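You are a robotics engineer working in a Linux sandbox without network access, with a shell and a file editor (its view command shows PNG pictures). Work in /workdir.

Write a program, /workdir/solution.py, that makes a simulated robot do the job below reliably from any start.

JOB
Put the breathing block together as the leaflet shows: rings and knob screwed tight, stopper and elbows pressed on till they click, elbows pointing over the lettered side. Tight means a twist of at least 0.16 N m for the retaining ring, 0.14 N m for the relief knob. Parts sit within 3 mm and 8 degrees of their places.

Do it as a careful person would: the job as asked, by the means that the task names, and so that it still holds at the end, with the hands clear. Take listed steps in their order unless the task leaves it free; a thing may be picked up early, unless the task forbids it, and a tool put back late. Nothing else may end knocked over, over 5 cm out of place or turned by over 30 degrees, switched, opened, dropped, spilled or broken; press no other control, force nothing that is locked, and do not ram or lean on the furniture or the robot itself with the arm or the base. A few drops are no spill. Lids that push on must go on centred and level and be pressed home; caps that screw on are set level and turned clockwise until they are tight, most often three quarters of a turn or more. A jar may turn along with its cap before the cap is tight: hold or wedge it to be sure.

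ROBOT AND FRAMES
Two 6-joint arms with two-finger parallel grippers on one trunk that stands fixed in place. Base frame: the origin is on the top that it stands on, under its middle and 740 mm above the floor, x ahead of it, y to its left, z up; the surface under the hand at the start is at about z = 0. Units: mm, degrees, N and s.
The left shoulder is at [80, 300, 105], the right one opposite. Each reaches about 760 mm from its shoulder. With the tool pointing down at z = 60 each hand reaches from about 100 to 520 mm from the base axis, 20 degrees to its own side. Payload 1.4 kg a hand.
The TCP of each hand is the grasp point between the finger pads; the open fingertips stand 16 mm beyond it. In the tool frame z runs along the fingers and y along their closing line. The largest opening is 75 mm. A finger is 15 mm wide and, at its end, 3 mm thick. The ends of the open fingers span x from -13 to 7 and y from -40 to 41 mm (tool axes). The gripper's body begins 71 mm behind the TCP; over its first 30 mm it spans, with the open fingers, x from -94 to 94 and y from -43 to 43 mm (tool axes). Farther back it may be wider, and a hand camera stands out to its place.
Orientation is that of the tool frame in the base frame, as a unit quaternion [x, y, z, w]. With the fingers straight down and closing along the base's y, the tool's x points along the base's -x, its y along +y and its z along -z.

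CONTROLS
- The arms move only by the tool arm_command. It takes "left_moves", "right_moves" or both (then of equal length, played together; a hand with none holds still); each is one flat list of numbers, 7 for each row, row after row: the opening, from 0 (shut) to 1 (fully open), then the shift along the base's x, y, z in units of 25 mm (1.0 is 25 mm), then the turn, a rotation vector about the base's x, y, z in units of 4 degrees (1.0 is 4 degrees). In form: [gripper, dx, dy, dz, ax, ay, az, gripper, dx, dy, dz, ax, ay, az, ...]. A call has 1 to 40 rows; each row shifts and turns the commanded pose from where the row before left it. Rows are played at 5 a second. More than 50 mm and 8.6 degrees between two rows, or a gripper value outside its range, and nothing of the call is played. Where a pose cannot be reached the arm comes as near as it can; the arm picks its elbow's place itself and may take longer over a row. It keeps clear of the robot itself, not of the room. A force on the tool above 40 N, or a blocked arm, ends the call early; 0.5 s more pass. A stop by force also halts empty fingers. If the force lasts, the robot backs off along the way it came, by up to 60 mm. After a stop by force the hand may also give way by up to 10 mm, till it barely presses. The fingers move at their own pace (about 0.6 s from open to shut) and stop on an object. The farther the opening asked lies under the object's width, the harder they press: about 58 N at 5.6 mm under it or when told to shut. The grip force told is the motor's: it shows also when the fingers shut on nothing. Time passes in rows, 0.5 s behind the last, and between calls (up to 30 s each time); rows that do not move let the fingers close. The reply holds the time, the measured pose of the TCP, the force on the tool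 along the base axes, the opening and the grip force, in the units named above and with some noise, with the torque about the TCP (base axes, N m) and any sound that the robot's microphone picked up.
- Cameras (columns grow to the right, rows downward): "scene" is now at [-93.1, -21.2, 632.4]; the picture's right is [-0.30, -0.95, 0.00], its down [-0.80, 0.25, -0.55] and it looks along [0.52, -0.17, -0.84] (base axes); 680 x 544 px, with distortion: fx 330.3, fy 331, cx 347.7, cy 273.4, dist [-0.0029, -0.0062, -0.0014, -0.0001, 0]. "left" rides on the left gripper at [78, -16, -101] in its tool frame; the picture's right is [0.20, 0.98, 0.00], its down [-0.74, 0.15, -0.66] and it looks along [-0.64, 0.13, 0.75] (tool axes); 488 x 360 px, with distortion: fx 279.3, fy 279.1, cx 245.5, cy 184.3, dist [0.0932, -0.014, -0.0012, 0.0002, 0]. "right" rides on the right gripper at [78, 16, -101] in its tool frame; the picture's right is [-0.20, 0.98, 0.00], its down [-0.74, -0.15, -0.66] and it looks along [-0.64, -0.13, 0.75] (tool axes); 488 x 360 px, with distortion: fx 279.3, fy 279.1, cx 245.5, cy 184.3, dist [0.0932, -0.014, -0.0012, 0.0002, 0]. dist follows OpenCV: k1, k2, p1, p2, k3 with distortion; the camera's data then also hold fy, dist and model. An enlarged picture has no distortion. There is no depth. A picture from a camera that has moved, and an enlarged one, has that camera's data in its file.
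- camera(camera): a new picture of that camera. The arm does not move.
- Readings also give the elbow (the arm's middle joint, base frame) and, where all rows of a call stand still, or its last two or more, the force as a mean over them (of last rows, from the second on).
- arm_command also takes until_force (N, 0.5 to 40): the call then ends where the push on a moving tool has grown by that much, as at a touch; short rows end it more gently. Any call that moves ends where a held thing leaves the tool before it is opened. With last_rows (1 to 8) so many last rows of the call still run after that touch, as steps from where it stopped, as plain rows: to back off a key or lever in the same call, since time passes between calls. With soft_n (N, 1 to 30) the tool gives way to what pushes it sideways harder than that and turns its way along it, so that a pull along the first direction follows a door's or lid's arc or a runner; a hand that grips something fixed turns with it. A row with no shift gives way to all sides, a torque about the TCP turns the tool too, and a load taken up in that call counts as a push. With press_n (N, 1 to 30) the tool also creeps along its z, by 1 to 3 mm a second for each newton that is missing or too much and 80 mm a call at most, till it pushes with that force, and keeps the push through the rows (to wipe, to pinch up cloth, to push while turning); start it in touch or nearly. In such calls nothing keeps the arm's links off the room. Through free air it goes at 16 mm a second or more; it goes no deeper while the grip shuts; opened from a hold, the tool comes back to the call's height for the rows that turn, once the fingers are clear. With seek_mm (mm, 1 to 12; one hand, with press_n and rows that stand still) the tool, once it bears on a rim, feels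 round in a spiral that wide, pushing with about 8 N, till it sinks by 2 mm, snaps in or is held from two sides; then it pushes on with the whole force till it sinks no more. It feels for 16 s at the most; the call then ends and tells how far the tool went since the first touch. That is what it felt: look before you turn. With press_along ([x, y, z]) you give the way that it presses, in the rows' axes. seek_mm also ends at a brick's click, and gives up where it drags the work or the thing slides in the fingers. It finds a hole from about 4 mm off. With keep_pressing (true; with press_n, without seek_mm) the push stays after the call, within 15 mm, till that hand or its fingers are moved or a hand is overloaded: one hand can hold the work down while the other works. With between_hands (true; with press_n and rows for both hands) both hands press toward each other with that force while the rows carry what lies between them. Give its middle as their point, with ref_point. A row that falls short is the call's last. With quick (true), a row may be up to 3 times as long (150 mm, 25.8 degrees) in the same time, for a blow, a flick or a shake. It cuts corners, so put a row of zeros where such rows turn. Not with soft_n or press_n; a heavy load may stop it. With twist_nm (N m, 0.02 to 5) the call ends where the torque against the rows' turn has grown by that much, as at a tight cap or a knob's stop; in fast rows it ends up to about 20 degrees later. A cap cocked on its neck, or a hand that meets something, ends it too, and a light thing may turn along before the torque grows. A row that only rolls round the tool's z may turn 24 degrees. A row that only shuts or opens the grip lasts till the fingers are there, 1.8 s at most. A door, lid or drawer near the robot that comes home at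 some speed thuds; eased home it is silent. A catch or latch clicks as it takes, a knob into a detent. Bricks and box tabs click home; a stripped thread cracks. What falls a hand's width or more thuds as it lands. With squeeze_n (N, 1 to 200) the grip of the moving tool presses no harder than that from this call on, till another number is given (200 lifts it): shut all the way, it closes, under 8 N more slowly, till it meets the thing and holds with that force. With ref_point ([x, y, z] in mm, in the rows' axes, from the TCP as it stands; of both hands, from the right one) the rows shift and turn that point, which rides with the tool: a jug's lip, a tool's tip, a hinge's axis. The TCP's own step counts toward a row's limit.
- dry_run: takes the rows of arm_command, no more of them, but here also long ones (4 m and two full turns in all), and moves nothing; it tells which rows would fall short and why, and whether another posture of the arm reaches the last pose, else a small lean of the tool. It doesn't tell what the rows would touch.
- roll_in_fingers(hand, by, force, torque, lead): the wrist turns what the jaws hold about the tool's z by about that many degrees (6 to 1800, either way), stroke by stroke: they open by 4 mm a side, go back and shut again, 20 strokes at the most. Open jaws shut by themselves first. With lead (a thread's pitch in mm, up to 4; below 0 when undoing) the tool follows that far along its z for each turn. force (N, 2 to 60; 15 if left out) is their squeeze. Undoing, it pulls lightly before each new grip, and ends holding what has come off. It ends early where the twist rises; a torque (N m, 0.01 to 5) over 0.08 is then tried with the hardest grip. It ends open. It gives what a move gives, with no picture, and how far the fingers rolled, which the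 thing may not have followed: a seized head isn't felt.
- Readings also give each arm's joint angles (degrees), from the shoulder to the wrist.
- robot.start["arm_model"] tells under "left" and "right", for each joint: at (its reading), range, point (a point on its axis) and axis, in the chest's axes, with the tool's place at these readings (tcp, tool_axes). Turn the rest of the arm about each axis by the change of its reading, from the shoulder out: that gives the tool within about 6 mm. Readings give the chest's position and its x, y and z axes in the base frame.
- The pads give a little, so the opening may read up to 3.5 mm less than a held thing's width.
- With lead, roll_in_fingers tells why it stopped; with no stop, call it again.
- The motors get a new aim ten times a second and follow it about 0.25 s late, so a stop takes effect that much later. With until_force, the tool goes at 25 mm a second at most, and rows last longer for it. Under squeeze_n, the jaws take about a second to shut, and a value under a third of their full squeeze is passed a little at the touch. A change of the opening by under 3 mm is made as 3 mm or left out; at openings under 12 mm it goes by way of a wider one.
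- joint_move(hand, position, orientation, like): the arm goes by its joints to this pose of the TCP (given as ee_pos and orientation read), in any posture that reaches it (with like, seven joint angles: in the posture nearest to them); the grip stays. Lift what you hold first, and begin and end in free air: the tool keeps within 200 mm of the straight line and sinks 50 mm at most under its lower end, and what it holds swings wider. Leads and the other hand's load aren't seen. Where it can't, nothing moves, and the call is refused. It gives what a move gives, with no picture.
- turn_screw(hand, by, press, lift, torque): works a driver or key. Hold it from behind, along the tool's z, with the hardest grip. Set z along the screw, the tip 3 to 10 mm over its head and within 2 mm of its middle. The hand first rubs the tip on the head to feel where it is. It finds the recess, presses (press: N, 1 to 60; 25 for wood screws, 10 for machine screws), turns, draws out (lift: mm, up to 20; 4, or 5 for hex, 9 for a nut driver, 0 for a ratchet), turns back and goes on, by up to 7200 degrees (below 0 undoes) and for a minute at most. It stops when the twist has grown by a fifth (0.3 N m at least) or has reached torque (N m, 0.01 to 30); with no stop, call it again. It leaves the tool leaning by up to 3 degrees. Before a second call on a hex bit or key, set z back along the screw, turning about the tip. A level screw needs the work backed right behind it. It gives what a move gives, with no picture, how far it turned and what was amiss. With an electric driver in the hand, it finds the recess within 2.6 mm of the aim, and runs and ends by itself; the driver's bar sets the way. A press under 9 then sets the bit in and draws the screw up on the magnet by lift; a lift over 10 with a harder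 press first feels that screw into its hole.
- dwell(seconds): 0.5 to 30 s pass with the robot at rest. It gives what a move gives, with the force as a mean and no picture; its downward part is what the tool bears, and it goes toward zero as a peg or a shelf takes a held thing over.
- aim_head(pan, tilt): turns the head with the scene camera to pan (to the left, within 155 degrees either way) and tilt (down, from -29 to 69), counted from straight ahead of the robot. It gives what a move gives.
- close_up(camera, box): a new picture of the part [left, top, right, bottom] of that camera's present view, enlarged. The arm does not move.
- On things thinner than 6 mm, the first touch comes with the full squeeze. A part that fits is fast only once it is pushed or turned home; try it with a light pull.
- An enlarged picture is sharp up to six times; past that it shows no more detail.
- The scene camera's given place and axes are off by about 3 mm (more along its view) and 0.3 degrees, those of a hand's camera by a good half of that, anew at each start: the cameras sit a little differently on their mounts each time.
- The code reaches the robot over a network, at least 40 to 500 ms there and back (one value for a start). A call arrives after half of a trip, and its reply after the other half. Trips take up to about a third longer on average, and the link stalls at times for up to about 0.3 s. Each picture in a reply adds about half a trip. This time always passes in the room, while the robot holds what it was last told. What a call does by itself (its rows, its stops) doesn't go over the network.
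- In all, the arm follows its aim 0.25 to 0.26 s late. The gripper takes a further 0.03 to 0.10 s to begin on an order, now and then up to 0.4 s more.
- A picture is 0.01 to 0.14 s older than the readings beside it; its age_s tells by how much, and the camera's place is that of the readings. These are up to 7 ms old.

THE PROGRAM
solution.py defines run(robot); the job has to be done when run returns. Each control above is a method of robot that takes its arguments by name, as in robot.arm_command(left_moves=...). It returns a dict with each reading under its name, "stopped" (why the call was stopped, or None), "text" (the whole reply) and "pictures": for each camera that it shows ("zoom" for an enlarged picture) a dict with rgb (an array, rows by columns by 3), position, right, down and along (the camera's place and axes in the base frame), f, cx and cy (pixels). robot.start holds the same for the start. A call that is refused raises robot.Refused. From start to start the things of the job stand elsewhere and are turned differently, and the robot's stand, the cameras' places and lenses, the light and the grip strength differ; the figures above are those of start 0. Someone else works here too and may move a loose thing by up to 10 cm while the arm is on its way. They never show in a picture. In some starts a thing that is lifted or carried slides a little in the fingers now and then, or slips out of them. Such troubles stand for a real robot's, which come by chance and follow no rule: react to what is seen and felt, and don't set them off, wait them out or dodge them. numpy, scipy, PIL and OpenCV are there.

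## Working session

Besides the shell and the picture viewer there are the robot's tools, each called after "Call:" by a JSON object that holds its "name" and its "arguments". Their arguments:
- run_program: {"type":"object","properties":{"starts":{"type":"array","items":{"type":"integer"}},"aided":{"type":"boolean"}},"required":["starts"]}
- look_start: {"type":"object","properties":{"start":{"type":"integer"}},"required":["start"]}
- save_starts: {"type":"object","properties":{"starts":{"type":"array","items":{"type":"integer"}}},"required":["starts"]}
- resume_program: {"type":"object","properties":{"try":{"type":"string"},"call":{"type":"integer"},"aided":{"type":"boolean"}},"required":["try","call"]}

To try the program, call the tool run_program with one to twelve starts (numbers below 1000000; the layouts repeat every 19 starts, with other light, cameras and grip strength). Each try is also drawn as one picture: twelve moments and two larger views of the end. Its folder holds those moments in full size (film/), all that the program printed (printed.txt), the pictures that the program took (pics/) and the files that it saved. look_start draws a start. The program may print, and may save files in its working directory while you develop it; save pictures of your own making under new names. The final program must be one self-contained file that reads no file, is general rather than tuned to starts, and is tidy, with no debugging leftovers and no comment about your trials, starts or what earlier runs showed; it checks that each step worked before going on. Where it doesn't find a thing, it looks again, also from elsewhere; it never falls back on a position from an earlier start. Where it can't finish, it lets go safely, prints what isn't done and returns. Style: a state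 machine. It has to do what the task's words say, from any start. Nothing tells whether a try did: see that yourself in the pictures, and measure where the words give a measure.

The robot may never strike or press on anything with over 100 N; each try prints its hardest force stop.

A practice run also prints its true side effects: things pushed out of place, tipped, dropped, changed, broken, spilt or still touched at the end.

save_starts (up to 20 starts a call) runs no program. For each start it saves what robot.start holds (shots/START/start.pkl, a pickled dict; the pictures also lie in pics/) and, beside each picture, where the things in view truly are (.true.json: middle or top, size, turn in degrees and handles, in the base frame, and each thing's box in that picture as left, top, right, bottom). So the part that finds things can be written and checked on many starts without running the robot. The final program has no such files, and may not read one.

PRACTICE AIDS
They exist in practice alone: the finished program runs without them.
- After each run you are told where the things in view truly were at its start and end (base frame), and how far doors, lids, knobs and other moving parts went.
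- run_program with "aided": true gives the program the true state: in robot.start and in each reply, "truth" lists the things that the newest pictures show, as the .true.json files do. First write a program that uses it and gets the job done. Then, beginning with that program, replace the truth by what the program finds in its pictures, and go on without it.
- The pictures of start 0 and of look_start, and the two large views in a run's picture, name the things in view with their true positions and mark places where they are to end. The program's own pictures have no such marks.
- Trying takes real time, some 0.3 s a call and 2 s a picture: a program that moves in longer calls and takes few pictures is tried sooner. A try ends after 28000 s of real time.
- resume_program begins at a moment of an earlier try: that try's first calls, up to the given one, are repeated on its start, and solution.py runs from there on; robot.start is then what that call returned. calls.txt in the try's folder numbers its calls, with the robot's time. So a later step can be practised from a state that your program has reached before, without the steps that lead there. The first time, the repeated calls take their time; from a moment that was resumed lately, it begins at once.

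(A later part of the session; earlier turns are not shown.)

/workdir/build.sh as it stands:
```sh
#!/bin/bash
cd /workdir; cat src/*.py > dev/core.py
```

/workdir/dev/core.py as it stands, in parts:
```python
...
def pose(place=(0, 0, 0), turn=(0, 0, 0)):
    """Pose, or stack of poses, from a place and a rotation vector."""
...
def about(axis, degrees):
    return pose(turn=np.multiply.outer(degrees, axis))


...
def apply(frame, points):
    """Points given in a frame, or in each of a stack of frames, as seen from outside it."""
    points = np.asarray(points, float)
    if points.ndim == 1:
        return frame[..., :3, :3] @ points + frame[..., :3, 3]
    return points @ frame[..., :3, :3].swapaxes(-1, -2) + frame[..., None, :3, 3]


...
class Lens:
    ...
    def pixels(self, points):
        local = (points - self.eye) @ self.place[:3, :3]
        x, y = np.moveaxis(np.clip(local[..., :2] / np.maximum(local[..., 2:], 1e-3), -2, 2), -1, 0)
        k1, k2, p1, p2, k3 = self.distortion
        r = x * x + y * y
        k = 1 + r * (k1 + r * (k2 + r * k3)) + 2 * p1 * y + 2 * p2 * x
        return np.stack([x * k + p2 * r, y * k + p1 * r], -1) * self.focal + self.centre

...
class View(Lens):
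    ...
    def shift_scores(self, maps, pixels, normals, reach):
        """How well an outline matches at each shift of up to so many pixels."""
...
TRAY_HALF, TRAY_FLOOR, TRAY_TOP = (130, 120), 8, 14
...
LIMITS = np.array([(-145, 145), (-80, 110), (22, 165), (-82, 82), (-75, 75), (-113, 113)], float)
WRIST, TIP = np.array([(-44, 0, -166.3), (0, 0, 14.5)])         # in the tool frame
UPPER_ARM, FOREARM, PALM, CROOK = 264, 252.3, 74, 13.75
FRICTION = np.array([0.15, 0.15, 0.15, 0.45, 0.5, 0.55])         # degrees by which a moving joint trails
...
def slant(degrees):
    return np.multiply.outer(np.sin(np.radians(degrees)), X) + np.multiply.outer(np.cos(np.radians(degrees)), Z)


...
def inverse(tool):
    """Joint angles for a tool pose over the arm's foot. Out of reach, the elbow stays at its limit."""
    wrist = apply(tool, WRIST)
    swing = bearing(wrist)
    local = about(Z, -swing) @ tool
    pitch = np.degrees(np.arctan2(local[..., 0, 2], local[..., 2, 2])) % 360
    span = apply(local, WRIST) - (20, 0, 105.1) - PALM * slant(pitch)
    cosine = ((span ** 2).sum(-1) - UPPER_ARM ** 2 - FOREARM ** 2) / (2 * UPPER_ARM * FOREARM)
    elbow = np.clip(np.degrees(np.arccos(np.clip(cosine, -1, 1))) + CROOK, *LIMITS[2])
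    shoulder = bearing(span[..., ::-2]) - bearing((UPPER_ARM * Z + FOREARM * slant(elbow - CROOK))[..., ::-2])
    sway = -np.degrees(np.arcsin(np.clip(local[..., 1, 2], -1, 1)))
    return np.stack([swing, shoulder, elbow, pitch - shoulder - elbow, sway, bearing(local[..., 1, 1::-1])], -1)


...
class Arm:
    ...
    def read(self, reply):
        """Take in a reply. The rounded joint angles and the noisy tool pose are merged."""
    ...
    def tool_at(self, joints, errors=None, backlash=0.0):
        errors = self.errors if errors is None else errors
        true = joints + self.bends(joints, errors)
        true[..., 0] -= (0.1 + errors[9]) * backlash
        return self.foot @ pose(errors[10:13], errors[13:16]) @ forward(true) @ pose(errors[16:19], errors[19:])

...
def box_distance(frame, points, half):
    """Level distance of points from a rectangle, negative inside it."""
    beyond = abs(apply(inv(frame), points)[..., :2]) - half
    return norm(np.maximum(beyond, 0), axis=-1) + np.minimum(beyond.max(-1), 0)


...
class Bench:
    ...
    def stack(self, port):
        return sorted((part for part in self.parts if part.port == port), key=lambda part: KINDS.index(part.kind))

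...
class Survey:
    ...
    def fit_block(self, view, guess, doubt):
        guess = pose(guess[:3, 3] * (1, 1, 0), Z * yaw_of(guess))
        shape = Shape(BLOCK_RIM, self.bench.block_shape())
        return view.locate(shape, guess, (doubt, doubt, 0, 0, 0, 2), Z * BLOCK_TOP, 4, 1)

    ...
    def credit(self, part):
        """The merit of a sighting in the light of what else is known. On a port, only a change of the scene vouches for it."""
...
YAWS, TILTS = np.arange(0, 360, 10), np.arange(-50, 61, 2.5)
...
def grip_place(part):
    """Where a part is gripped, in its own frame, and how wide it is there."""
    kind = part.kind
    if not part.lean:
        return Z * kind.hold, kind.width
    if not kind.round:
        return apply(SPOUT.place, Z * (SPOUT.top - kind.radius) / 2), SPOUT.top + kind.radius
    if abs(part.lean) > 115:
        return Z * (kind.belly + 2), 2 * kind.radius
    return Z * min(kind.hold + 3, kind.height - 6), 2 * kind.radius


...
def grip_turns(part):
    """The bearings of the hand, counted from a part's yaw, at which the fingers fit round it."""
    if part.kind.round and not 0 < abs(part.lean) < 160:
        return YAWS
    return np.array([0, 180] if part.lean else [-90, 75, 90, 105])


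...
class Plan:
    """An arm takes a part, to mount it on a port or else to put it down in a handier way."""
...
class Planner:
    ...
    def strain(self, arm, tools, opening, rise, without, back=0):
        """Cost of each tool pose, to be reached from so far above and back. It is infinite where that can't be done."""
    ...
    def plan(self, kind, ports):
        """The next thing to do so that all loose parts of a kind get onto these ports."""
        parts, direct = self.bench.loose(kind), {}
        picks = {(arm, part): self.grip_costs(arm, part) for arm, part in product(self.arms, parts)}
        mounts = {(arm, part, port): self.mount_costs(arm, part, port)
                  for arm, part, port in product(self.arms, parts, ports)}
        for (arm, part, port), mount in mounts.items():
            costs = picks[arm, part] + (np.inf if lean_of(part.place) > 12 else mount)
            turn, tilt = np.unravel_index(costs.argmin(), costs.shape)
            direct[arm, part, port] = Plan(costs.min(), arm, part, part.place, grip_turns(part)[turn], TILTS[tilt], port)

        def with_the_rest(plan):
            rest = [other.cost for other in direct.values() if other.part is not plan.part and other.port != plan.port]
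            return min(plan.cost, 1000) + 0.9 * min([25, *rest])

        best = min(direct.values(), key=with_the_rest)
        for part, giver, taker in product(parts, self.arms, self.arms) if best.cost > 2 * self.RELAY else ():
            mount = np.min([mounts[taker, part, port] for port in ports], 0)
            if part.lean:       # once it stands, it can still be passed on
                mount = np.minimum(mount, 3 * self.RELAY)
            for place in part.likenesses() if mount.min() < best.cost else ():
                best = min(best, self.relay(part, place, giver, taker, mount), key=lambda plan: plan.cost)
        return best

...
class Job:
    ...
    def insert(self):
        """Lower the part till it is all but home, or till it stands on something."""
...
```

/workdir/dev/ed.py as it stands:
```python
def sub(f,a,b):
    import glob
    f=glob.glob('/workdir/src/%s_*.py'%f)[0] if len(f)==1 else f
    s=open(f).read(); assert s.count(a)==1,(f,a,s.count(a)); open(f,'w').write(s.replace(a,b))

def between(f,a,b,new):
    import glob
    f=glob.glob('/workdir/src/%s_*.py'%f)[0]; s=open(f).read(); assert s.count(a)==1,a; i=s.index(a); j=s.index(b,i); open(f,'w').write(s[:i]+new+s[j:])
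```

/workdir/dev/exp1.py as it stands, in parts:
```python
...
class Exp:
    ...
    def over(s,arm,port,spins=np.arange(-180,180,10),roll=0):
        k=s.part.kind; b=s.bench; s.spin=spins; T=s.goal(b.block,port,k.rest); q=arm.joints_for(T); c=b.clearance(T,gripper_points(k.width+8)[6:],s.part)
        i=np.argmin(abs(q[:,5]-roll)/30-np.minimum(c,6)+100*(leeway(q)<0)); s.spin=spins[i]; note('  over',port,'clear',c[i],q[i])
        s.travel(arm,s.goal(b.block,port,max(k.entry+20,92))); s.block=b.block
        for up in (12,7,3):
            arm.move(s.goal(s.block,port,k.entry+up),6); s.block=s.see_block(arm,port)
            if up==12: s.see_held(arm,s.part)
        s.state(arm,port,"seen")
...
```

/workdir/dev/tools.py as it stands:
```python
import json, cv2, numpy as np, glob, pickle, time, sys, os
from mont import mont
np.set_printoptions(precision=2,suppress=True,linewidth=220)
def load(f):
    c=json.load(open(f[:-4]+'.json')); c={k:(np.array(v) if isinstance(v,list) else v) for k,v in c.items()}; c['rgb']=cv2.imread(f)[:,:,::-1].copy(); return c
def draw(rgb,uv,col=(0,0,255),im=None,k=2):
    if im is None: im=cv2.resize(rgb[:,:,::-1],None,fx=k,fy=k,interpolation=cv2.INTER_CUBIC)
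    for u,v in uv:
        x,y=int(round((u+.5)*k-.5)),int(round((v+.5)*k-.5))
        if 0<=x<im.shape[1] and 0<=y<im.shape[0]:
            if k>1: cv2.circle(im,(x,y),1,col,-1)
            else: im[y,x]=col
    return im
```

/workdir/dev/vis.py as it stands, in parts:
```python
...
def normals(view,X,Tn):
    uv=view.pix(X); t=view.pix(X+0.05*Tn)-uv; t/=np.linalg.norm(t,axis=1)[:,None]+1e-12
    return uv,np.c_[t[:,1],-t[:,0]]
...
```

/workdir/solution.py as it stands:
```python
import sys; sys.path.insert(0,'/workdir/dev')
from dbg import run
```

```bash
cd /workdir; sed -n 1640,2090p dev/core.py
```

```text
        arm, block = next(arm for arm in self.arms if not arm.calibrated), self.bench.block
        looks = []
        for joints in self.planner.outlooks(arm, apply(block, Z * 50), 6):
            if looks:
                arm.go(sweep([arm.wanted, (arm.wanted + joints) / 2 + RISE, joints]))
            else:
                arm.travel(joints)
                arm.find_mount()
            looks.append((arm.joints, arm.backlash, arm.tool, arm.look(self.bench.covers())))
        for shift, turn, count in ((20, 3, 1), (6, 1.5, 3), (3, 1, 6), (2, 0.5, 6)):
            sightings = []
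            for joints, backlash, tool, view in looks:
                guess = tool @ inv(arm.tool_at(joints, backlash=backlash)) @ block
                fit = view.locate(BLOCK, guess, (shift, shift, min(shift, 12), turn, turn, turn), Z * 50, 3, 3)
                sightings.append((fit.score, (joints, backlash, block @ inv(fit.place) @ tool)))
            sightings = [sighting for score, sighting in sorted(sightings, key=lambda s: -s[0])[:count] if score > 0.22]
            misses = arm.calibrate(sightings) if sightings else []
        if looks and (len(misses) < 4 or np.median(misses) > 1.5):
            arm.errors *= 0
            raise Setback(f"the {arm.side} hand does not see the block well")
        arm.calibrated = True
        return State.SURVEY

    def search(self):
        """Look with the hand cameras for parts that the scene camera does not show well: where it hints at them, then all over."""
        bench = self.bench
        spots = [thing[:3, 3] + X * shift for thing in (bench.block, *bench.trays) for shift in (90, -90)]
        for point, radius in [*product(self.surveyor.leads(self.sought), [100]), *product(spots, [300])]:
            arm = min(self.arms, key=lambda arm: abs(norm(point - arm.foot[:3, 3]) - 300))
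            for joints in self.planner.outlooks(arm, point, 2):
                if set(self.sought) & set(bench.lacking(Survey.SURE)):
                    arm.travel(joints)
                    self.surveyor.find_parts([arm.look((), point, radius)], hidden=True)
            arm.park()
        return State.CHOOSE

    def choose(self):
        steps = self.bench.open_steps()
        self.setbacks = 0 if len(steps) < self.fewest_open else self.setbacks + 1
        self.fewest_open = min(self.fewest_open, len(steps))
        if not steps or self.setbacks > self.SETBACKS_A_STEP:
            return State.FINISH
        kind = steps[0][0]
        doubtful = [kind] if self.setbacks > 2 and kind in self.bench.lacking(Survey.SURE) else []
        sought, self.sought = self.sought, self.bench.lacking() + doubtful
        if self.sought and self.sought != sought:
            return State.SEARCH
        if not self.bench.loose(kind):
            self.setbacks, self.sought = self.setbacks + 4, []
            raise Setback(f"no {kind.name} is to be seen")
        self.plan = self.best_plan(kind, [port for other, port in steps if other is kind])
        self.arm, self.part = self.plan.arm, self.plan.part
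        self.part.place, self.block, self.misses = self.plan.place, self.bench.block, 0
        return State.PINCH if self.plan.opening else State.APPROACH

    # ------------------------------------------------------------------ taking a part

    def approach(self):
        """Hover over the part, see just where it is, and suit the tilt of the hand to that."""
        arm, part, plan = self.arm, self.part, self.plan
        arm.opening = min(2 * part.kind.radius + 2 * SLACK, FULL_OPENING)
        arm.travel(arm.joints_for(self.at_part(self.rise() + HOVER)))
        self.hover = arm.goal[2, 3]
        self.see_part((5, 5, 3, 1, 1) if lean_of(part.place) < 5 else (5, 5, 4, 4, 4))
        costs = self.planner.grip_costs(arm, part)[grip_turns(part) == plan.turn][0]
        plan.tilt = TILTS[np.argmin(np.minimum(costs, 35) + 1.5 * abs(TILTS - plan.tilt))]
        arm.opening = min(grip_width(part) + SLACK, FULL_OPENING)
        arm.move(self.at_part(self.rise() + 3))
        arm.settle()
        self.see_part((1.5, 1.5, 1, 0.3, 0.3))
        return State.GRASP

    def grasp(self):
        arm, part = self.arm, self.part
        self.reach_down(self.at_part(0))
        fast = part.kind.joint != "loose" and self.bench.port_under(part)
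        arm.grip(0, 200 if fast else 20)
        part.hidden = False
        if arm.width < part.kind.width - 5:
            self.surveyor.mistakes.append(copy(part))
        self.feel_held()
        held, pinch = inv(arm.tool) @ part.place, grip_place(part)[0]
        if part.lean and not part.kind.round:
            squared = aligning(held[:3, 1], held[:3, 1] * Y)
        else:
            squared = aligning(held[:3, 2], held[:3, 2] * (X + Z))
        self.held = pose(apply(held, pinch) * (X + Z)) @ squared @ pose(-apply(held, pinch)) @ held
        return State.UNSCREW if fast and part.kind.joint == "screw" else State.LIFT

    def pinch(self):
        """Take a part just as it lies, to put it down in the open."""
        arm, part, plan = self.arm, self.part, self.plan
        tool, arm.opening = self.planner.straddle(part, plan.turn, plan.tilt)[0], plan.opening
        self.surveyor.mistakes.append(copy(part))
        arm.travel(arm.joints_for(along(Z, self.rise() + HOVER) @ tool))
        self.hover = arm.goal[2, 3]
        arm.settle()
        self.reach_down(tool)
        arm.grip(0, 20)
        self.held = inv(arm.tool) @ part.place
        return State.RECOVER

    def unscrew(self):
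        """Take off a cap that is not known to sit right: turn it back for as long as it resists a light pull."""
        arm = self.arm
        self.plan.port, self.threaded = self.bench.port_under(self.part), True
        self.see_block()
        self.spin = yaw_of(inv(self.block) @ arm.tool @ self.held)
        last, first = self.stroke_ends()
        for _ in range(2 + int(1200 / (last - first))):
            height = self.foot()[2]
            arm.move(self.at_port(height + 9), 3, free=False)
            if arm.force[2] > -self.TOUCH and self.foot()[2] > height + 5:
                self.threaded = False
                return State.LIFT
            arm.move(self.at_port(height), 3, free=False)
            self.regrip(height, first)
            self.spin_to(last, height + 1, (last - first) / 360 * self.PITCH)
        raise Setback(f"the {self.part.kind.name} does not come off")

    def lift(self):
        self.arm.move(along(Z, self.hover - self.arm.goal[2, 3]) @ self.arm.goal, 8)
        self.see_held()
        return State.CARRY if self.plan.port else State.SET_DOWN

    def set_down(self):
        """Put the gripped part down on its planned spot, as nearly in the planned stance as the hand can."""
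        arm, kind, stand = self.arm, self.part.kind, self.plan.stand
        floor = kind.lowest(stand.place)
        tools = hand(YAWS[:, None], TILTS)
        places = tools @ self.held
        tools[..., :3, 3] = stand.middle - apply(places, kind.middle)
        tools[..., 2, 3] = [floor - kind.lowest(place) for place in places[0]]
        costs = self.planner.strain(arm, tools, arm.width + SLACK, self.rise() + HOVER, [self.part])
        costs += self.planner.askew_cost(kind, lean_of(inv(stand.place) @ places), stand.lean != 0)
        if not kind.round:
            costs += (wrapped(bearing(places[..., 1]) - bearing(stand.place[:, 1])) / 6) ** 2
        if costs.min() == np.inf:
            raise Setback(f"the {kind.name} can't be put down there")
        tool = tools[np.unravel_index(costs.argmin(), costs.shape)]
        self.bring(along(Z, 15) @ tool)
        self.hover = tool[2, 3] + self.rise() + HOVER
        with suppress(Setback):
            self.see_held()
        tool = along(Z, floor - kind.lowest(tool @ self.held)) @ tool
        arm.move(along(Z, 7) @ tool)
        unloaded = arm.force[2]
        for rise in np.arange(5, -8, -1.5):
            arm.move(along(Z, rise) @ tool, free=False)
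            if arm.force[2] > max(unloaded + 2.5, 3.5):
                break
        self.let_go()
        print(f"The {kind.name} is put down for a new grip.")
        return State.SURVEY

    # ------------------------------------------------------------------ mounting it

    def carry(self):
        kind, port = self.part.kind, self.plan.port
        spins = YAWS if kind.round else np.array([0, -2, 2])
        costs = self.planner.port_costs(self.arm, self.part, port, self.at_port(kind.rest, spins))
        if costs.min() == np.inf:
            raise Setback(f"the {kind.name} can't be mounted in this grip")
        self.spin = spins[np.argmin(costs + (0 if kind.round else abs(spins)))]
        tops = [part.kind.rest + part.kind.height for part in self.bench.stack(port)]
        self.bring(self.at_port(max([kind.entry + 5, *tops]) + 8))
        self.see_block()
        self.see_held()
        return State.ALIGN

    def align(self):
        """Come down over the port in steps, measuring the port and the part anew after each."""
        for gap in (7, 3):
            self.arm.move(self.at_port(self.part.kind.entry + gap), 6)
            self.arm.settle()
            self.see_held()
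            self.see_block()
        miss = change(self.arm.tool, self.at_port(self.foot()[2]))
        if norm(self.foot()[:2]) > 3 or norm(miss[3:]) > 3:
            return self.try_again(f"the {self.part.kind.name} is not in line with its port")
        return State.INSERT

    def insert(self):
        """Lower the part till it is all but home, or till it stands on something."""
        arm, kind = self.arm, self.part.kind
        end = {"loose": max(kind.rest + 1, PORTS[self.plan.port].top + 3 - self.tips()),
               "screw": kind.rest + self.THREAD + 1, "press": kind.rest + 5}[kind.joint]
        height = kind.entry + 3
        for stage in np.linspace(kind.entry - 3.5, min(end, kind.entry - 4), 2 + int((kind.entry - end) / 8)):
            arm.go(arm.joints_for(self.at_port(np.linspace(height, stage, 5)[1:])), free=False)
            height = stage
            if arm.force[2] > self.TOUCH or self.foot()[2] > height + 3:
                if self.foot()[2] < max(end + 1.5, kind.rest + 4.5):
                    break
                return self.try_again(f"the {kind.name} stands {self.foot()[2] - kind.rest:.0f} mm high")
        return {"loose": State.RELEASE, "screw": State.SCREW, "press": State.PRESS}[kind.joint]

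    def screw(self):
        """Turn the cap clockwise under a light push: fast along its thread, slowly near the end, in small steps once snug."""
        arm, kind = self.arm, self.part.kind
        self.misses, self.threaded = 0, True
        first, last = self.spin, self.stroke_ends()[1]
        turned, snug, twists = 0, 0, []
        arm.grip(0, 40)
        while turned < 2000:
            left = 360 * self.THREAD / self.PITCH - turned
            height = kind.rest + self.PITCH * max(left, 0) / 360
            if self.spin < last + 4:
                self.regrip(height, first)
            spin, angle = self.spin, 3 if snug else min(np.clip(left - 40, 6, 70), self.spin - last)
            stopped = self.spin_to(spin - angle, height - 2, -self.PITCH * angle / 360, 0.15 if angle > 10 else None)
            turned += max(spin - self.spin, 3)
            if angle <= 10 and arm.moment[2] > self.TIGHT:
                twists.append(arm.moment[2])
            if len(twists) > 10 or max(twists, default=0) > self.FIRM:
                print(f"The {kind.name} reads {max(twists):.2f} N m after {turned:.0f} degrees.")
                return State.RELEASE
            snug = 8 if stopped or arm.moment[2] > self.SNUG else max(snug - 1, 0)
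        raise Setback(f"the {kind.name} does not get tight")

    def press(self):
        """Push the part down with a hard grip till it clicks."""
        arm, kind = self.arm, self.part.kind
        arm.grip(0)
        for height in np.arange(kind.rest + 2, kind.rest - 40, -3):
            arm.move(self.at_port(height), free=False)
            clicked = arm.reply.get("heard") in ("snap", "click")
            if clicked or arm.force[2] > self.SHOVE:
                break
        arm.move(self.at_port(kind.rest), 4, free=False)
        if not clicked:
            return self.try_again(f"the {kind.name} did not click", 2)
        return State.RELEASE

    def release(self):
        self.hover = max(self.hover, self.arm.goal[2, 3] + self.rise() + 5)
        self.let_go()
        return State.CHECK

    def check(self):
        """See whether the part sits where it should. One that is fast and can't be seen well counts as home."""
        bench, part, port = self.bench, self.part, self.plan.port
        part.place = bench.seat_of(part.kind, port)
        with suppress(Setback):
            self.see_block()
        home = Part(part.kind, self.block @ inv(bench.block) @ part.place)
        view = self.arm.look([Placed(bench.block_shape(), self.block)], home.middle, part.kind.size + 12)
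        seen = sight(view, home, (0.5, 0.5, 3, 2, 2, home.turn_doubt / 2), close=True)
        part.place = bench.block @ inv(self.block) @ seen.place
        if not (bench.is_home(part, port) if seen.merit > self.SEEN else part.kind.joint != "loose"):
            raise Setback(f"the {part.kind.name} does not sit right on the {port} port")
        part.port = port
        print(f"The {part.kind.name} is on the {port} port.")
        return State.SURVEY

    # ------------------------------------------------------------------ setbacks and the end

    def recover(self):
        """Draw the hand back. A loose part that it still holds is put down on a free spot first."""
        arm, part = self.arm, self.part
        if self.held is not None and not self.threaded:
            self.withdraw()
            arm.grip(0, 20)
            spots = list(self.planner.free_spots(part, arm, arm))[self.fumbles:]
            if arm.width > 3 and spots:
                self.plan.port, self.misses, self.fumbles = None, 0, self.fumbles + 1
                self.plan.stand = Part(part.kind, pose(spots[0], Z * yaw_of(part.place)))
                return State.SET_DOWN
        if arm and arm.opening == 0:
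            self.let_go()
        self.withdraw()
        return State.SURVEY

    def finish(self):
        with suppress(*TROUBLES):
            if self.arm and self.arm.opening == 0:
                self.let_go()
            for arm in self.arms:
                arm.park()
        steps = self.bench.open_steps()
        for kind, port in steps:
            print(f"Not done: the {kind.name} on the {port} port.")
        if not steps:
            print("The breathing block is put together.")
        return State.DONE

    # ------------------------------------------------------------------ helpers of the states

    def best_plan(self, kind, ports):
        """A proper grip, with ever less room if need be. Where there is none, or it keeps failing, a mere pinch."""
        planner, loose = self.planner, self.bench.loose(kind)
        planner.variety = max(self.setbacks / 2 - 1, 0)
        for planner.daring in (0, 3, 6):
            plan = planner.plan(kind, ports)
            awkward = [part for part in loose if not self.bench.port_under(part)
                       and (plan.cost == np.inf or self.surveyor.is_puzzling(part))]
            for choice in (*map(planner.pinch, awkward), plan):
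                if choice.cost < np.inf:
                    return choice
        self.surveyor.mistakes += map(copy, loose)
        raise Setback(f"no hand can get at the {kind.name}")

    def rise(self):
        return self.planner.grip_depth(self.part)

    def at_part(self, rise):
        return along(Z, rise) @ self.planner.grasp(self.part, self.plan.turn, self.plan.tilt)

    def at_port(self, height, spin=None):
        """The tool pose that holds the part's foot at a height over its port. Each miss shifts the aim a little."""
        tool = (self.block @ PORTS[self.plan.port].place @ along(Z, height)
                @ about(Z, self.spin if spin is None else spin) @ inv(self.held))
        return tool @ pose((*self.NUDGES[self.misses], 0))

    def foot(self):
        """Where the foot of the gripped part is, from the table under its port."""
        return (inv(self.block @ PORTS[self.plan.port].place) @ self.arm.tool @ self.held)[:3, 3]

    def tips(self):
        """Height of the fingertips over the foot of the gripped part."""
        return apply(inv(self.held), gripper_points(0))[:, 2].min()

    def reach_down(self, tool):
        """Lower the open fingers round the part, till the tool is at a pose or all but there."""
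        for rise in (self.rise() - 4, 3, 0):
            self.arm.move(along(Z, rise) @ tool, 5, free=False)
            if self.arm.force[2] > self.TOUCH:
                if change(tool, self.arm.tool)[2] < 4.5:
                    break
                self.surveyor.barred.append(copy(self.part))
                raise Setback(f"the fingers met something beside the {self.part.kind.name}")

    def bring(self, tool):
        """Carry the gripped part, low and slowly, till the tool is at a pose."""
        arm, self.hover = self.arm, None
        arm.go(sweep(self.planner.low_way(arm, arm.joints_for(tool), self.part, self.held), 22))
        self.hover = tool[2, 3]

    def stroke_ends(self):
        """The spins between which the hand can turn the cap on its port, the anticlockwise end first."""
        kind, port = self.part.kind, self.plan.port
        costs = self.planner.strain(self.arm, self.at_port(kind.rest, self.spin + YAWS), kind.width + 9, self.THREAD,
                                    [self.part, port, *self.bench.stack(port)])
        return self.spin + stroke_lengths(costs[::-1])[-1], self.spin - max(stroke_lengths(costs)[0], 20)

    def spin_to(self, spin, height, climb=0, twist=None):
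        """Turn the hand about the port's axis. Tell whether a growing twist has stopped it."""
        shares = np.linspace(0, 1, 2 + int(abs(spin - self.spin) / 6.5))[1:]
        path = self.arm.joints_for(self.at_port(height + climb * shares, self.spin + (spin - self.spin) * shares))
        stopped = self.arm.follow(path, **({"twist_nm": twist} if twist else {}))
        if stopped and "torque" not in stopped:
            raise Setback(stopped)
        self.spin = spin + wrapped(yaw_of(inv(self.block) @ self.arm.goal @ self.held) - spin)
        return bool(stopped)

    def regrip(self, height, spin):
        self.arm.grip(self.part.kind.width + 10)
        self.held = self.held @ along(Z, self.tips() - self.part.kind.hold)
        self.spin_to(spin, height)
        self.arm.settle()
        self.arm.grip(0, 40)
        self.feel_held()

    def try_again(self, trouble, tries=len(NUDGES)):
        if self.misses + 1 >= tries:
            raise Setback(trouble)
        print(f"Lifting to try again: {trouble}.")
        self.arm.move(along(Z, self.hover - self.arm.goal[2, 3]) @ self.arm.goal, 5)
        self.misses += 1
        self.see_held()
        return State.ALIGN

    def believable(self, seen, expected, share=1.0):
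        """Whether a close look is clear enough. Less is asked of one that finds the part just where it was expected."""
        return seen.merit > share * self.SEEN * (0.6 if norm(change(expected, seen.place)) < 2.5 else 1)

    def see_part(self, doubt):
        part = self.part
        covers = [Placed(BLOCK, self.bench.block), *self.bench.covers(part)]
        view = self.arm.look(covers, part.middle, part.kind.size + 2 * doubt[0] + 6)
        seen = self.surveyor.inspect(view, part, doubt)
        unclear = not self.believable(seen, part.place)
        if unclear:
            seen = self.surveyor.reconsider(self.arm.look(covers, part.middle, 100), part)
        if unclear or norm(change(part.place, seen.place)[3:]) > 25 or self.plan.turn not in grip_turns(seen):
            seen.hidden = True
            self.surveyor.mistakes.append(copy(part))
            self.surveyor.keep_best([seen if other is part else other for other in self.bench.parts])
            raise Setback(f"the {part.kind.name} is not where it was")
        part.place = seen.place

    def feel_held(self):
        part, width = self.part, self.arm.width
        if not part.kind.width - 5 < width < grip_width(part) + 3:
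            raise Setback(f"the fingers are {width:.0f} mm apart, which does not fit the {part.kind.name}")

    def see_held(self):
        """Measure how the part sits in the fingers. It takes a clearer sight to believe that it has slid."""
        arm, kind = self.arm, self.part.kind
        self.feel_held()
        picture = arm.look((), apply(arm.tool @ self.held, kind.middle), kind.size + 10).picture
        tool = about(Y, -lean_toward(self.held, 0))     # a pose of the tool in which the part is upright
        view, place = View(picture, tool @ arm.mount, [Placed(Fingers(arm.width), tool)]), tool @ self.held
        turn = 0 if kind.round else 2
        seen = sight(view, Part(kind, place), (1.5, 0.8, 1.5, 0.5, 2, turn), close=True)
        slid = clearest(sight(view, Part(kind, changed(place, np.r_[0, 0, 0, Y * lean], Z * kind.hold)),
                              (4, 1, 5, 2, 6, 2 * turn), close=True) for lean in (-12, 0, 12))
        seen = slid if slid.merit > 1.15 * seen.merit else seen
        if not self.believable(seen, place, 0.9):
            raise Setback(f"the {kind.name} does not sit in the fingers as it should")
        self.held = inv(tool) @ seen.place
        if norm(change(place, seen.place)[3:]) > 25:
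            raise Setback(f"the {kind.name} has turned in the fingers")

    def see_block(self):
        """Measure where the block is from the hand, by its ports and what is mounted on them."""
        bench = self.bench
        place = self.part.place if self.held is None else self.arm.tool @ self.held
        middle = apply(PORTS[self.plan.port].place, Z * 55)
        view = self.arm.look([Placed(self.part.kind.shape, place)])
        fit = view.locate(bench.block_shape(), self.block, (2, 2, 0.7, 0.3, 0.3, 0.5), middle, 2.5)
        if fit.score < (0.12 if norm(apply(fit.place, middle) - apply(self.block, middle)) < 4 else 0.18):
            raise Setback("the block is not where it was")
        self.block = fit.place

    def let_go(self):
        if self.held is not None:
            self.part.place, self.part.hidden = Part(self.part.kind, self.arm.tool @ self.held).levelled().place, False
        self.arm.grip(max(self.arm.width, grip_width(self.part)) + 9)
        self.held, self.threaded, self.fumbles = None, False, 0
        self.withdraw()

    def withdraw(self):
        """Go straight up from among the things."""
        hover, self.hover = self.hover, None
        if hover is not None:
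            self.arm.move(along(Z, hover - self.arm.goal[2, 3]) @ self.arm.goal, 6)


def run(robot):
    Job(robot).run()
```

```bash
cd /workdir; awk 'length>125 {print FILENAME":"FNR": "length}' src/*.py; python3 - <<'E'
import ast,re,collections
s=open('dev/core.py').read(); t=ast.parse(s)
used=collections.Counter()
for n in ast.walk(t):
    if isinstance(n,ast.Name) and isinstance(n.ctx,ast.Load): used[n.id]+=1
    if isinstance(n,ast.Attribute) and isinstance(n.ctx,ast.Load): used[n.attr]+=1
for n in ast.walk(t):
    if isinstance(n,(ast.FunctionDef,ast.ClassDef)) and not used[n.name] and not n.name.startswith('__'): print('def',n.name)
    if isinstance(n,ast.Name) and isinstance(n.ctx,ast.Store) and not used[n.id] and n.id!='_': print('name',n.id,n.lineno)
    if isinstance(n,ast.Attribute) and isinstance(n.ctx,ast.Store) and not used[n.attr]: print('attr',n.attr,n.lineno)
    if isinstance(n,ast.alias) and not used[n.asname or n.name]: print('import',n.name)
# per function unused locals/args
for f in ast.walk(t):
    if isinstance(f,ast.FunctionDef):
        st={n.id for n in ast.walk(f) if isinstance(n,ast.Name) and isinstance(n.ctx,ast.Store)}|{a.arg for a in f.args.args}
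        ld={n.id for n in ast.walk(f) if isinstance(n,ast.Name) and isinstance(n.ctx,ast.Load)}
        u=st-ld-{'_','self'}
        if u: print(f.name,f.lineno,u)
E
grep -n "open(\|pickle\|imwrite\|TODO\|start [0-9]\|trial " dev/core.py
```

```text
src/c_vision.py:158: 127
src/c_vision.py:159: 130
src/e_arm.py:96: 128
src/g_survey.py:283: 127
src/i_job.py:75: 131
src/i_job.py:249: 126
def survey
def choose
def approach
def unscrew
def lift
def set_down
def carry
def align
def screw
def press
def release
def check
def recover
def finish
edges 161 {'eye'}
hides 169 {'eye'}
edges 184 {'step', 'eye'}
464:        """Draw the outline onto the nearest edges from several trial poses and keep the best."""
```

```bash
cd /workdir; awk 'length>120 {print FILENAME":"FNR": "$0}' src/*.py
```

```text
src/c_vision.py:148:         for cell in np.mgrid[reach:self.size[0] + reach:2 * reach, reach:self.size[1] + reach:2 * reach].reshape(2, -1).T:
src/c_vision.py:158:                 sides = self.sides(pixels, normals) // 2      # a match on all sides counts for more than a strong one on a few
src/c_vision.py:159:                 scores = sum(np.sqrt(np.maximum(self.shift_scores(maps, pixels[sides == side], normals[sides == side], reach), 0))
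src/d_parts.py:97:      (0, 34.7), (16.3, 33.3), (16.3, 0.9)], unseen=(0,), clear=True)), width=37, hold=20, entry=66, rest=50, clarity=0.37)
src/e_arm.py:26:     wrist = (20, 0, 105.1) + UPPER_ARM * slant(shoulder) + FOREARM * slant(shoulder + elbow - CROOK) + PALM * slant(pitch)
src/e_arm.py:96:         """Joint angles within the limits. The other joints make up for one that is at its limit, in place more than in turn."""
src/e_arm.py:119:         true = inverse(inv(self.foot @ pose(errors[10:13], errors[13:16])) @ tool @ inv(pose(errors[16:19], errors[19:])))
src/f_bench.py:143:         return np.min([abs(box_distance(tray, points, TRAY_HALF) + 2) - 2 for tray in self.trays], axis=0, initial=np.inf)
src/g_survey.py:32:         self.now, self.before = None, {}    # snapshots: the latest, and for each kind one from when the work on it began
src/g_survey.py:127:         return max((self.fit_block(self.scene, guess @ about(Z, turn), 6) for guess, turn in product(guesses, (0, 180))),
src/g_survey.py:139:         """Look for a part at its known place. One that cannot be seen well is presumed there till it is seen elsewhere."""
src/g_survey.py:283:         """The merit of a sighting in the light of what else is known. On a port, only a change of the scene vouches for it."""
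src/g_survey.py:301:             if self.credit(part) > self.DOUBTFUL and sum(other.kind is part.kind for other in kept) < len(part.kind.ports):
src/h_plan.py:75:         """Where the fingertips reach down to: below the axis of a fallen part, but not down to a tray's rim beside it."""
src/h_plan.py:108:             costs[able] = (np.where(gaps > -self.daring, 8 * np.exp(-gaps / 4), np.inf).sum(0) + 4 * np.exp(-room[able] / 6)
src/h_plan.py:128:         costs = self.strain(arm, tools, kind.width + 9, kind.entry - kind.rest + 13, [part, port, *self.bench.stack(port)])
src/h_plan.py:151:             direct[arm, part, port] = Plan(costs.min(), arm, part, part.place, grip_turns(part)[turn], TILTS[tilt], port)
src/h_plan.py:229:         spots = spots[[z == TRAY_FLOOR or (z == 0 and cv2.pointPolygonTest(hull, (x, y), False) > 0) for x, y, z in spots]]
src/i_job.py:75:         """Look with the hand cameras for parts that the scene camera does not show well: where it hints at them, then all over."""
src/i_job.py:249:         """Turn the cap clockwise under a light push: fast along its thread, slowly near the end, in small steps once snug."""
```

```bash
cd /workdir; python3 - <<'E'
import sys; sys.path.insert(0,'dev')
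from ed import sub
sub('c','''        for cell in np.mgrid[reach:self.size[0] + reach:2 * reach, reach:self.size[1] + reach:2 * reach].reshape(2, -1).T:
''','''        for cell in product(*(range(reach, length + reach, 2 * reach) for length in self.size)):
''')
sub('c','''                sides = self.sides(pixels, normals) // 2      # a match on all sides counts for more than a strong one on a few
                scores = sum(np.sqrt(np.maximum(self.shift_scores(maps, pixels[sides == side], normals[sides == side], reach), 0))
                             for side in range(4))
''','''                # A match on all four sides counts for more than a strong one on a few.
                sides = np.equal.outer(range(4), self.sides(pixels, normals) // 2)
                scores = sum(np.sqrt(np.maximum(self.shift_scores(maps, pixels[side], normals[side], reach), 0))
                             for side in sides)
''')
sub('d','''(16.3, 0.9)], unseen=(0,), clear=True)), width=37, hold=20, entry=66, rest=50, clarity=0.37)''','''(16.3, 0.9)], unseen=(0,), clear=True)),
    width=37, hold=20, entry=66, rest=50, clarity=0.37)''')
sub('e','''    wrist = (20, 0, 105.1) + UPPER_ARM * slant(shoulder) + FOREARM * slant(shoulder + elbow - CROOK) + PALM * slant(pitch)
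''','''    wrist = SHOULDER + UPPER_ARM * slant(shoulder) + FOREARM * slant(shoulder + elbow - CROOK) + PALM * slant(pitch)
''')
sub('e','''apply(local, WRIST) - (20, 0, 105.1) - PALM''','''apply(local, WRIST) - SHOULDER - PALM''')
sub('e','''UPPER_ARM, FOREARM, PALM, CROOK =''','''SHOULDER = np.array([20, 0, 105.1])                              # over the arm's foot
UPPER_ARM, FOREARM, PALM, CROOK =''')
sub('e','''(0, 0, 14.5)])         # in the tool frame''','''(0, 0, 14.5)])          # in the tool frame''')
sub('e','''"""Joint angles within the limits. The other joints make up for one that is at its limit, in place more than in turn."""''','''"""Joint angles within the limits. The other joints make up for one at its limit, in place more than in turn."""''')
sub('e','''        errors = self.errors
        true = inverse(inv(self.foot @ pose(errors[10:13], errors[13:16])) @ tool @ inv(pose(errors[16:19], errors[19:])))
''','''        errors = self.errors
        foot = self.foot @ pose(errors[10:13], errors[13:16])
        true = inverse(inv(foot) @ tool @ inv(pose(errors[16:19], errors[19:])))
''')
sub('f','''        return np.min([abs(box_distance(tray, points, TRAY_HALF) + 2) - 2 for tray in self.trays], axis=0, initial=np.inf)
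''','''        gaps = [abs(box_distance(tray, points, TRAY_HALF) + 2) - 2 for tray in self.trays]
        return np.min(gaps, axis=0, initial=np.inf)
''')
sub('g','''# snapshots: the latest, and for each kind one from when the work on it began''','''# snapshots: the latest, and for each kind one from when its turn came''')
sub('g','''        return max((self.fit_block(self.scene, guess @ about(Z, turn), 6) for guess, turn in product(guesses, (0, 180))),
                   key=lambda fit: fit.score)
''','''        fits = [self.fit_block(self.scene, guess @ about(Z, turn), 6) for guess, turn in product(guesses, (0, 180))]
        return max(fits, key=lambda fit: fit.score)
''')
sub('g','''"""Look for a part at its known place. One that cannot be seen well is presumed there till it is seen elsewhere."""''','''"""Look for a part at its known place. One that can't be seen well is presumed there till seen elsewhere."""''')
sub('g','''"""The merit of a sighting in the light of what else is known. On a port, only a change of the scene vouches for it."""''','''"""The merit of a sighting, given what else is known. On a port, only a change of the scene vouches for it."""''')
sub('g','''            if self.credit(part) > self.DOUBTFUL and sum(other.kind is part.kind for other in kept) < len(part.kind.ports):
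''','''            wanted = sum(other.kind is part.kind for other in kept) < len(part.kind.ports)
            if wanted and self.credit(part) > self.DOUBTFUL:
''')
sub('h','''"""Where the fingertips reach down to: below the axis of a fallen part, but not down to a tray's rim beside it."""''','''"""Where the fingertips reach down to: below the axis of a fallen part, but above a tray's rim beside it."""''')
sub('h','''            costs[able] = (np.where(gaps > -self.daring, 8 * np.exp(-gaps / 4), np.inf).sum(0) + 4 * np.exp(-room[able] / 6)
                           + ((joints''','''            costs[able] = (np.where(gaps > -self.daring, 8 * np.exp(-gaps / 4), np.inf).sum(0)
                           + 4 * np.exp(-room[able] / 6) + ((joints''')
sub('h','''        kind = part.kind
        costs = self.strain(arm, tools, kind.width + 9, kind.entry - kind.rest + 13, [part, port, *self.bench.stack(port)])
''','''        kind, own = part.kind, [part, port, *self.bench.stack(port)]
        costs = self.strain(arm, tools, kind.width + 9, kind.entry - kind.rest + 13, own)
''')
sub('h','''            turn, tilt = np.unravel_index(costs.argmin(), costs.shape)
            direct[arm, part, port] = Plan(costs.min(), arm, part, part.place, grip_turns(part)[turn], TILTS[tilt], port)
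''','''            row, column = np.unravel_index(costs.argmin(), costs.shape)
            turn, tilt = grip_turns(part)[row], TILTS[column]
            direct[arm, part, port] = Plan(costs.min(), arm, part, part.place, turn, tilt, port)
''')
sub('h','''        spots = spots[[z == TRAY_FLOOR or (z == 0 and cv2.pointPolygonTest(hull, (x, y), False) > 0) for x, y, z in spots]]
''','''        between = [z == 0 and cv2.pointPolygonTest(hull, (x, y), False) > 0 for x, y, z in spots]
        spots = spots[(spots[:, 2] == TRAY_FLOOR) | between]
''')
sub('i','''"""Look with the hand cameras for parts that the scene camera does not show well: where it hints at them, then all over."""''','''"""Look with the hand cameras for missing parts: where the scene camera hints at them, then all over."""''')
sub('i','''"""Turn the cap clockwise under a light push: fast along its thread, slowly near the end, in small steps once snug."""''','''"""Turn the cap clockwise under a light push: fast at first, slowly near the end, in small steps once snug."""''')
E
./build.sh; awk 'length>120 {print FILENAME":"FNR": "length}' src/*.py; python3 -c "
import sys; sys.path.insert(0,'dev'); import core; print('ok')"; cat tmp/sv8.py | head -40; cat tmp/pl1.py | head -40
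```

```text
ok
import sys; sys.path.insert(0,'dev'); sys.path.insert(0,'tmp')
from pl1 import *
done=set()
for f in sorted(glob.glob('runs/*/bench.pkl'),reverse=True):
    run=f.split('/')[1]; s=int(run.split('start')[1])
    if s in done: continue
    BEN=pickle.load(open(f,'rb'))
    if len(BEN[0][3])!=16 or any(p[3] for p in BEN[0][3]): continue
    done.add(s)
    j=Job(R); b=j.bench; b.block,b.trays,b.leaflet,ps=BEN[0]; old=[Part(KINDS[k],P,m,port) for k,P,m,port in ps]
    vs=[View(load(f)) for f in sorted(glob.glob('runs/%s/pics/*zoom.png'%run))[:3]]; t0=time.process_time()
    j.surveyor.scene=vs[0]
    j.surveyor.find_parts(vs)
    bad=[(p.kind.name,round(p.merit,2)) for p in old if not any(q.kind is p.kind and norm(q.middle-p.middle)<4 for q in b.parts)]
    print(run,'%.0fs'%(time.process_time()-t0),len(b.parts),'min %.2f'%min(p.merit for p in b.parts),bad,[(p.kind.name,round(lean_of(p.place))) for p in b.parts if lean_of(p.place)>5],flush=True)
import sys; sys.path.insert(0,'dev')
from core import *
from tools import *
class R: start=pickle.load(open('shots/0/start.pkl','rb'))
def benches():
    F=pickle.load(open('tmp/furn.pkl','rb')); C=pickle.load(open('tmp/cands1.pkl','rb')); B={}
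    for s in (3,4,9,13): B[s]=(F[s][1],F[s][0],F[s][2],[(k,P,m,None) for s2,f,k,P,m,kept in C if s2==s and kept])
    for f in sorted(glob.glob('runs/*/bench.pkl')):
        b=pickle.load(open(f,'rb'))[0]
        if len(b[3])==16 and not any(p[3] for p in b[3]): B[int(f.split('start')[1].split('/')[0])%19]=b
    return B
if __name__=='__main__':
  B=benches()
  for s in list(map(int,sys.argv[1:])) or sorted(B):
    j=Job(R); b=j.bench; b.block,b.trays,b.leaflet,ps=B[s]; b.parts=[Part(KINDS[k],P,m,port) for k,P,m,port in ps]; o=[]; t0=time.time()
    for it in range(45):
        st=b.open_steps()
        if not st: break
        k=st[0][0]
        for j.planner.daring in (0,3,6):
            p=j.planner.plan(k,[q for kk,q in st if kk is k])
            if p.cost<np.inf: break
        if p.cost==np.inf:
            o.append('!!!NO '+k.name); q=b.loose(k)[0]; q.port=st[0][1]; b.set_block(b.block); continue
        o.append('%s%s%s%d:%.0f'%(p.part.kind.name.split()[1][:4],">" if p.port else "_" if p.stand.lean else "~",p.arm.side[0].upper(),p.tilt,p.cost))
        if p.port: p.part.port=p.port; b.set_block(b.block)
        else: p.part.place=p.stand.place
    print(s,'%ds'%(time.time()-t0),' '.join(o),flush=True)
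```

```bash
cd /workdir; (timeout 100 python3 tmp/sv8.py | head -4) ; timeout 300 python3 tmp/pl1.py 3 13
```

```text
3 10s seat>R17:1 seat>R7:3 disc>R17:5 disc>R42:10 dome>R12:1 dome>R20:2 ring>R2:6 ring>R27:8 popp>R22:5 spri>R12:2 knob>R25:6 sens>R20:2 sens>L20:3 elbo~R37:9 elbo>L22:2 elbo~R-30:12 elbo>L25:3 stop~R52:11 stop>R7:1
13 14s seat>L10:1 seat>R10:2 disc>R10:1 disc>L15:2 dome>R12:1 dome>L12:1 ring>R5:3 ring>L7:4 popp_L22:48 popp~R50:17 popp>R7:1 spri>L10:1 knob>R7:5 sens>L10:1 sens~R47:19 sens>R12:1 elbo>L7:3 elbo~R7:9 elbo>R15:2 stop>R12:1Traceback (most recent call last):
  File "/workdir/tmp/sv8.py", line 13, in <module>
    j.surveyor.find_parts(vs)
    ~~~~~~~~~~~~~~~~~~~~~^^^^
  File "/workdir/dev/core.py", line 1236, in find_parts
    self.keep_best(self.bench.parts + found)
    ~~~~~~~~~~~~~~^^^^^^^^^^^^^^^^^^^^^^^^^^
  File "/workdir/dev/core.py", line 1324, in keep_best
    for part in sorted(sightings, key=self.credit, reverse=True):
                ~~~~~~^^^^^^^^^^^^^^^^^^^^^^^^^^^^^^^^^^^^^^^^^^
  File "/workdir/dev/core.py", line 1314, in credit
    stirred = self.is_stirred(part)
  File "/workdir/dev/core.py", line 1207, in is_stirred
    return np.median(self.stir(part.kind, part.points)) > self.STIRRED
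                     ~~~~~~~~~^^^^^^^^^^^^^^^^^^^^^^^^
  File "/workdir/dev/core.py", line 1200, in stir
    changes = norm(self.now.colours(points) - self.before.get(kind, self.now).colours(points), axis=1)
                   ^^^^^^^^^^^^^^^^
AttributeError: 'NoneType' object has no attribute 'colours'
```

```bash
cd /workdir; sed -i 's/    j.surveyor.scene=vs\[0\]/    j.surveyor.scene=vs[0]; j.surveyor.now=Snapshot(vs[0].picture)/' tmp/sv8.py; (timeout 150 python3 tmp/sv8.py 2>&1 | head -6); cp dev/core.py solution.py; rm -rf tmp/src_034; cp -r src tmp/src_034; df -h /workdir | tail -1
```

```text
033_start130 29s 16 min 0.64 [] [('port stopper', 52)]
033_start128 111s 16 min 0.76 [] [('flow sensor', 90)]
/dev/vda        252G   14G   68G  17% /
```

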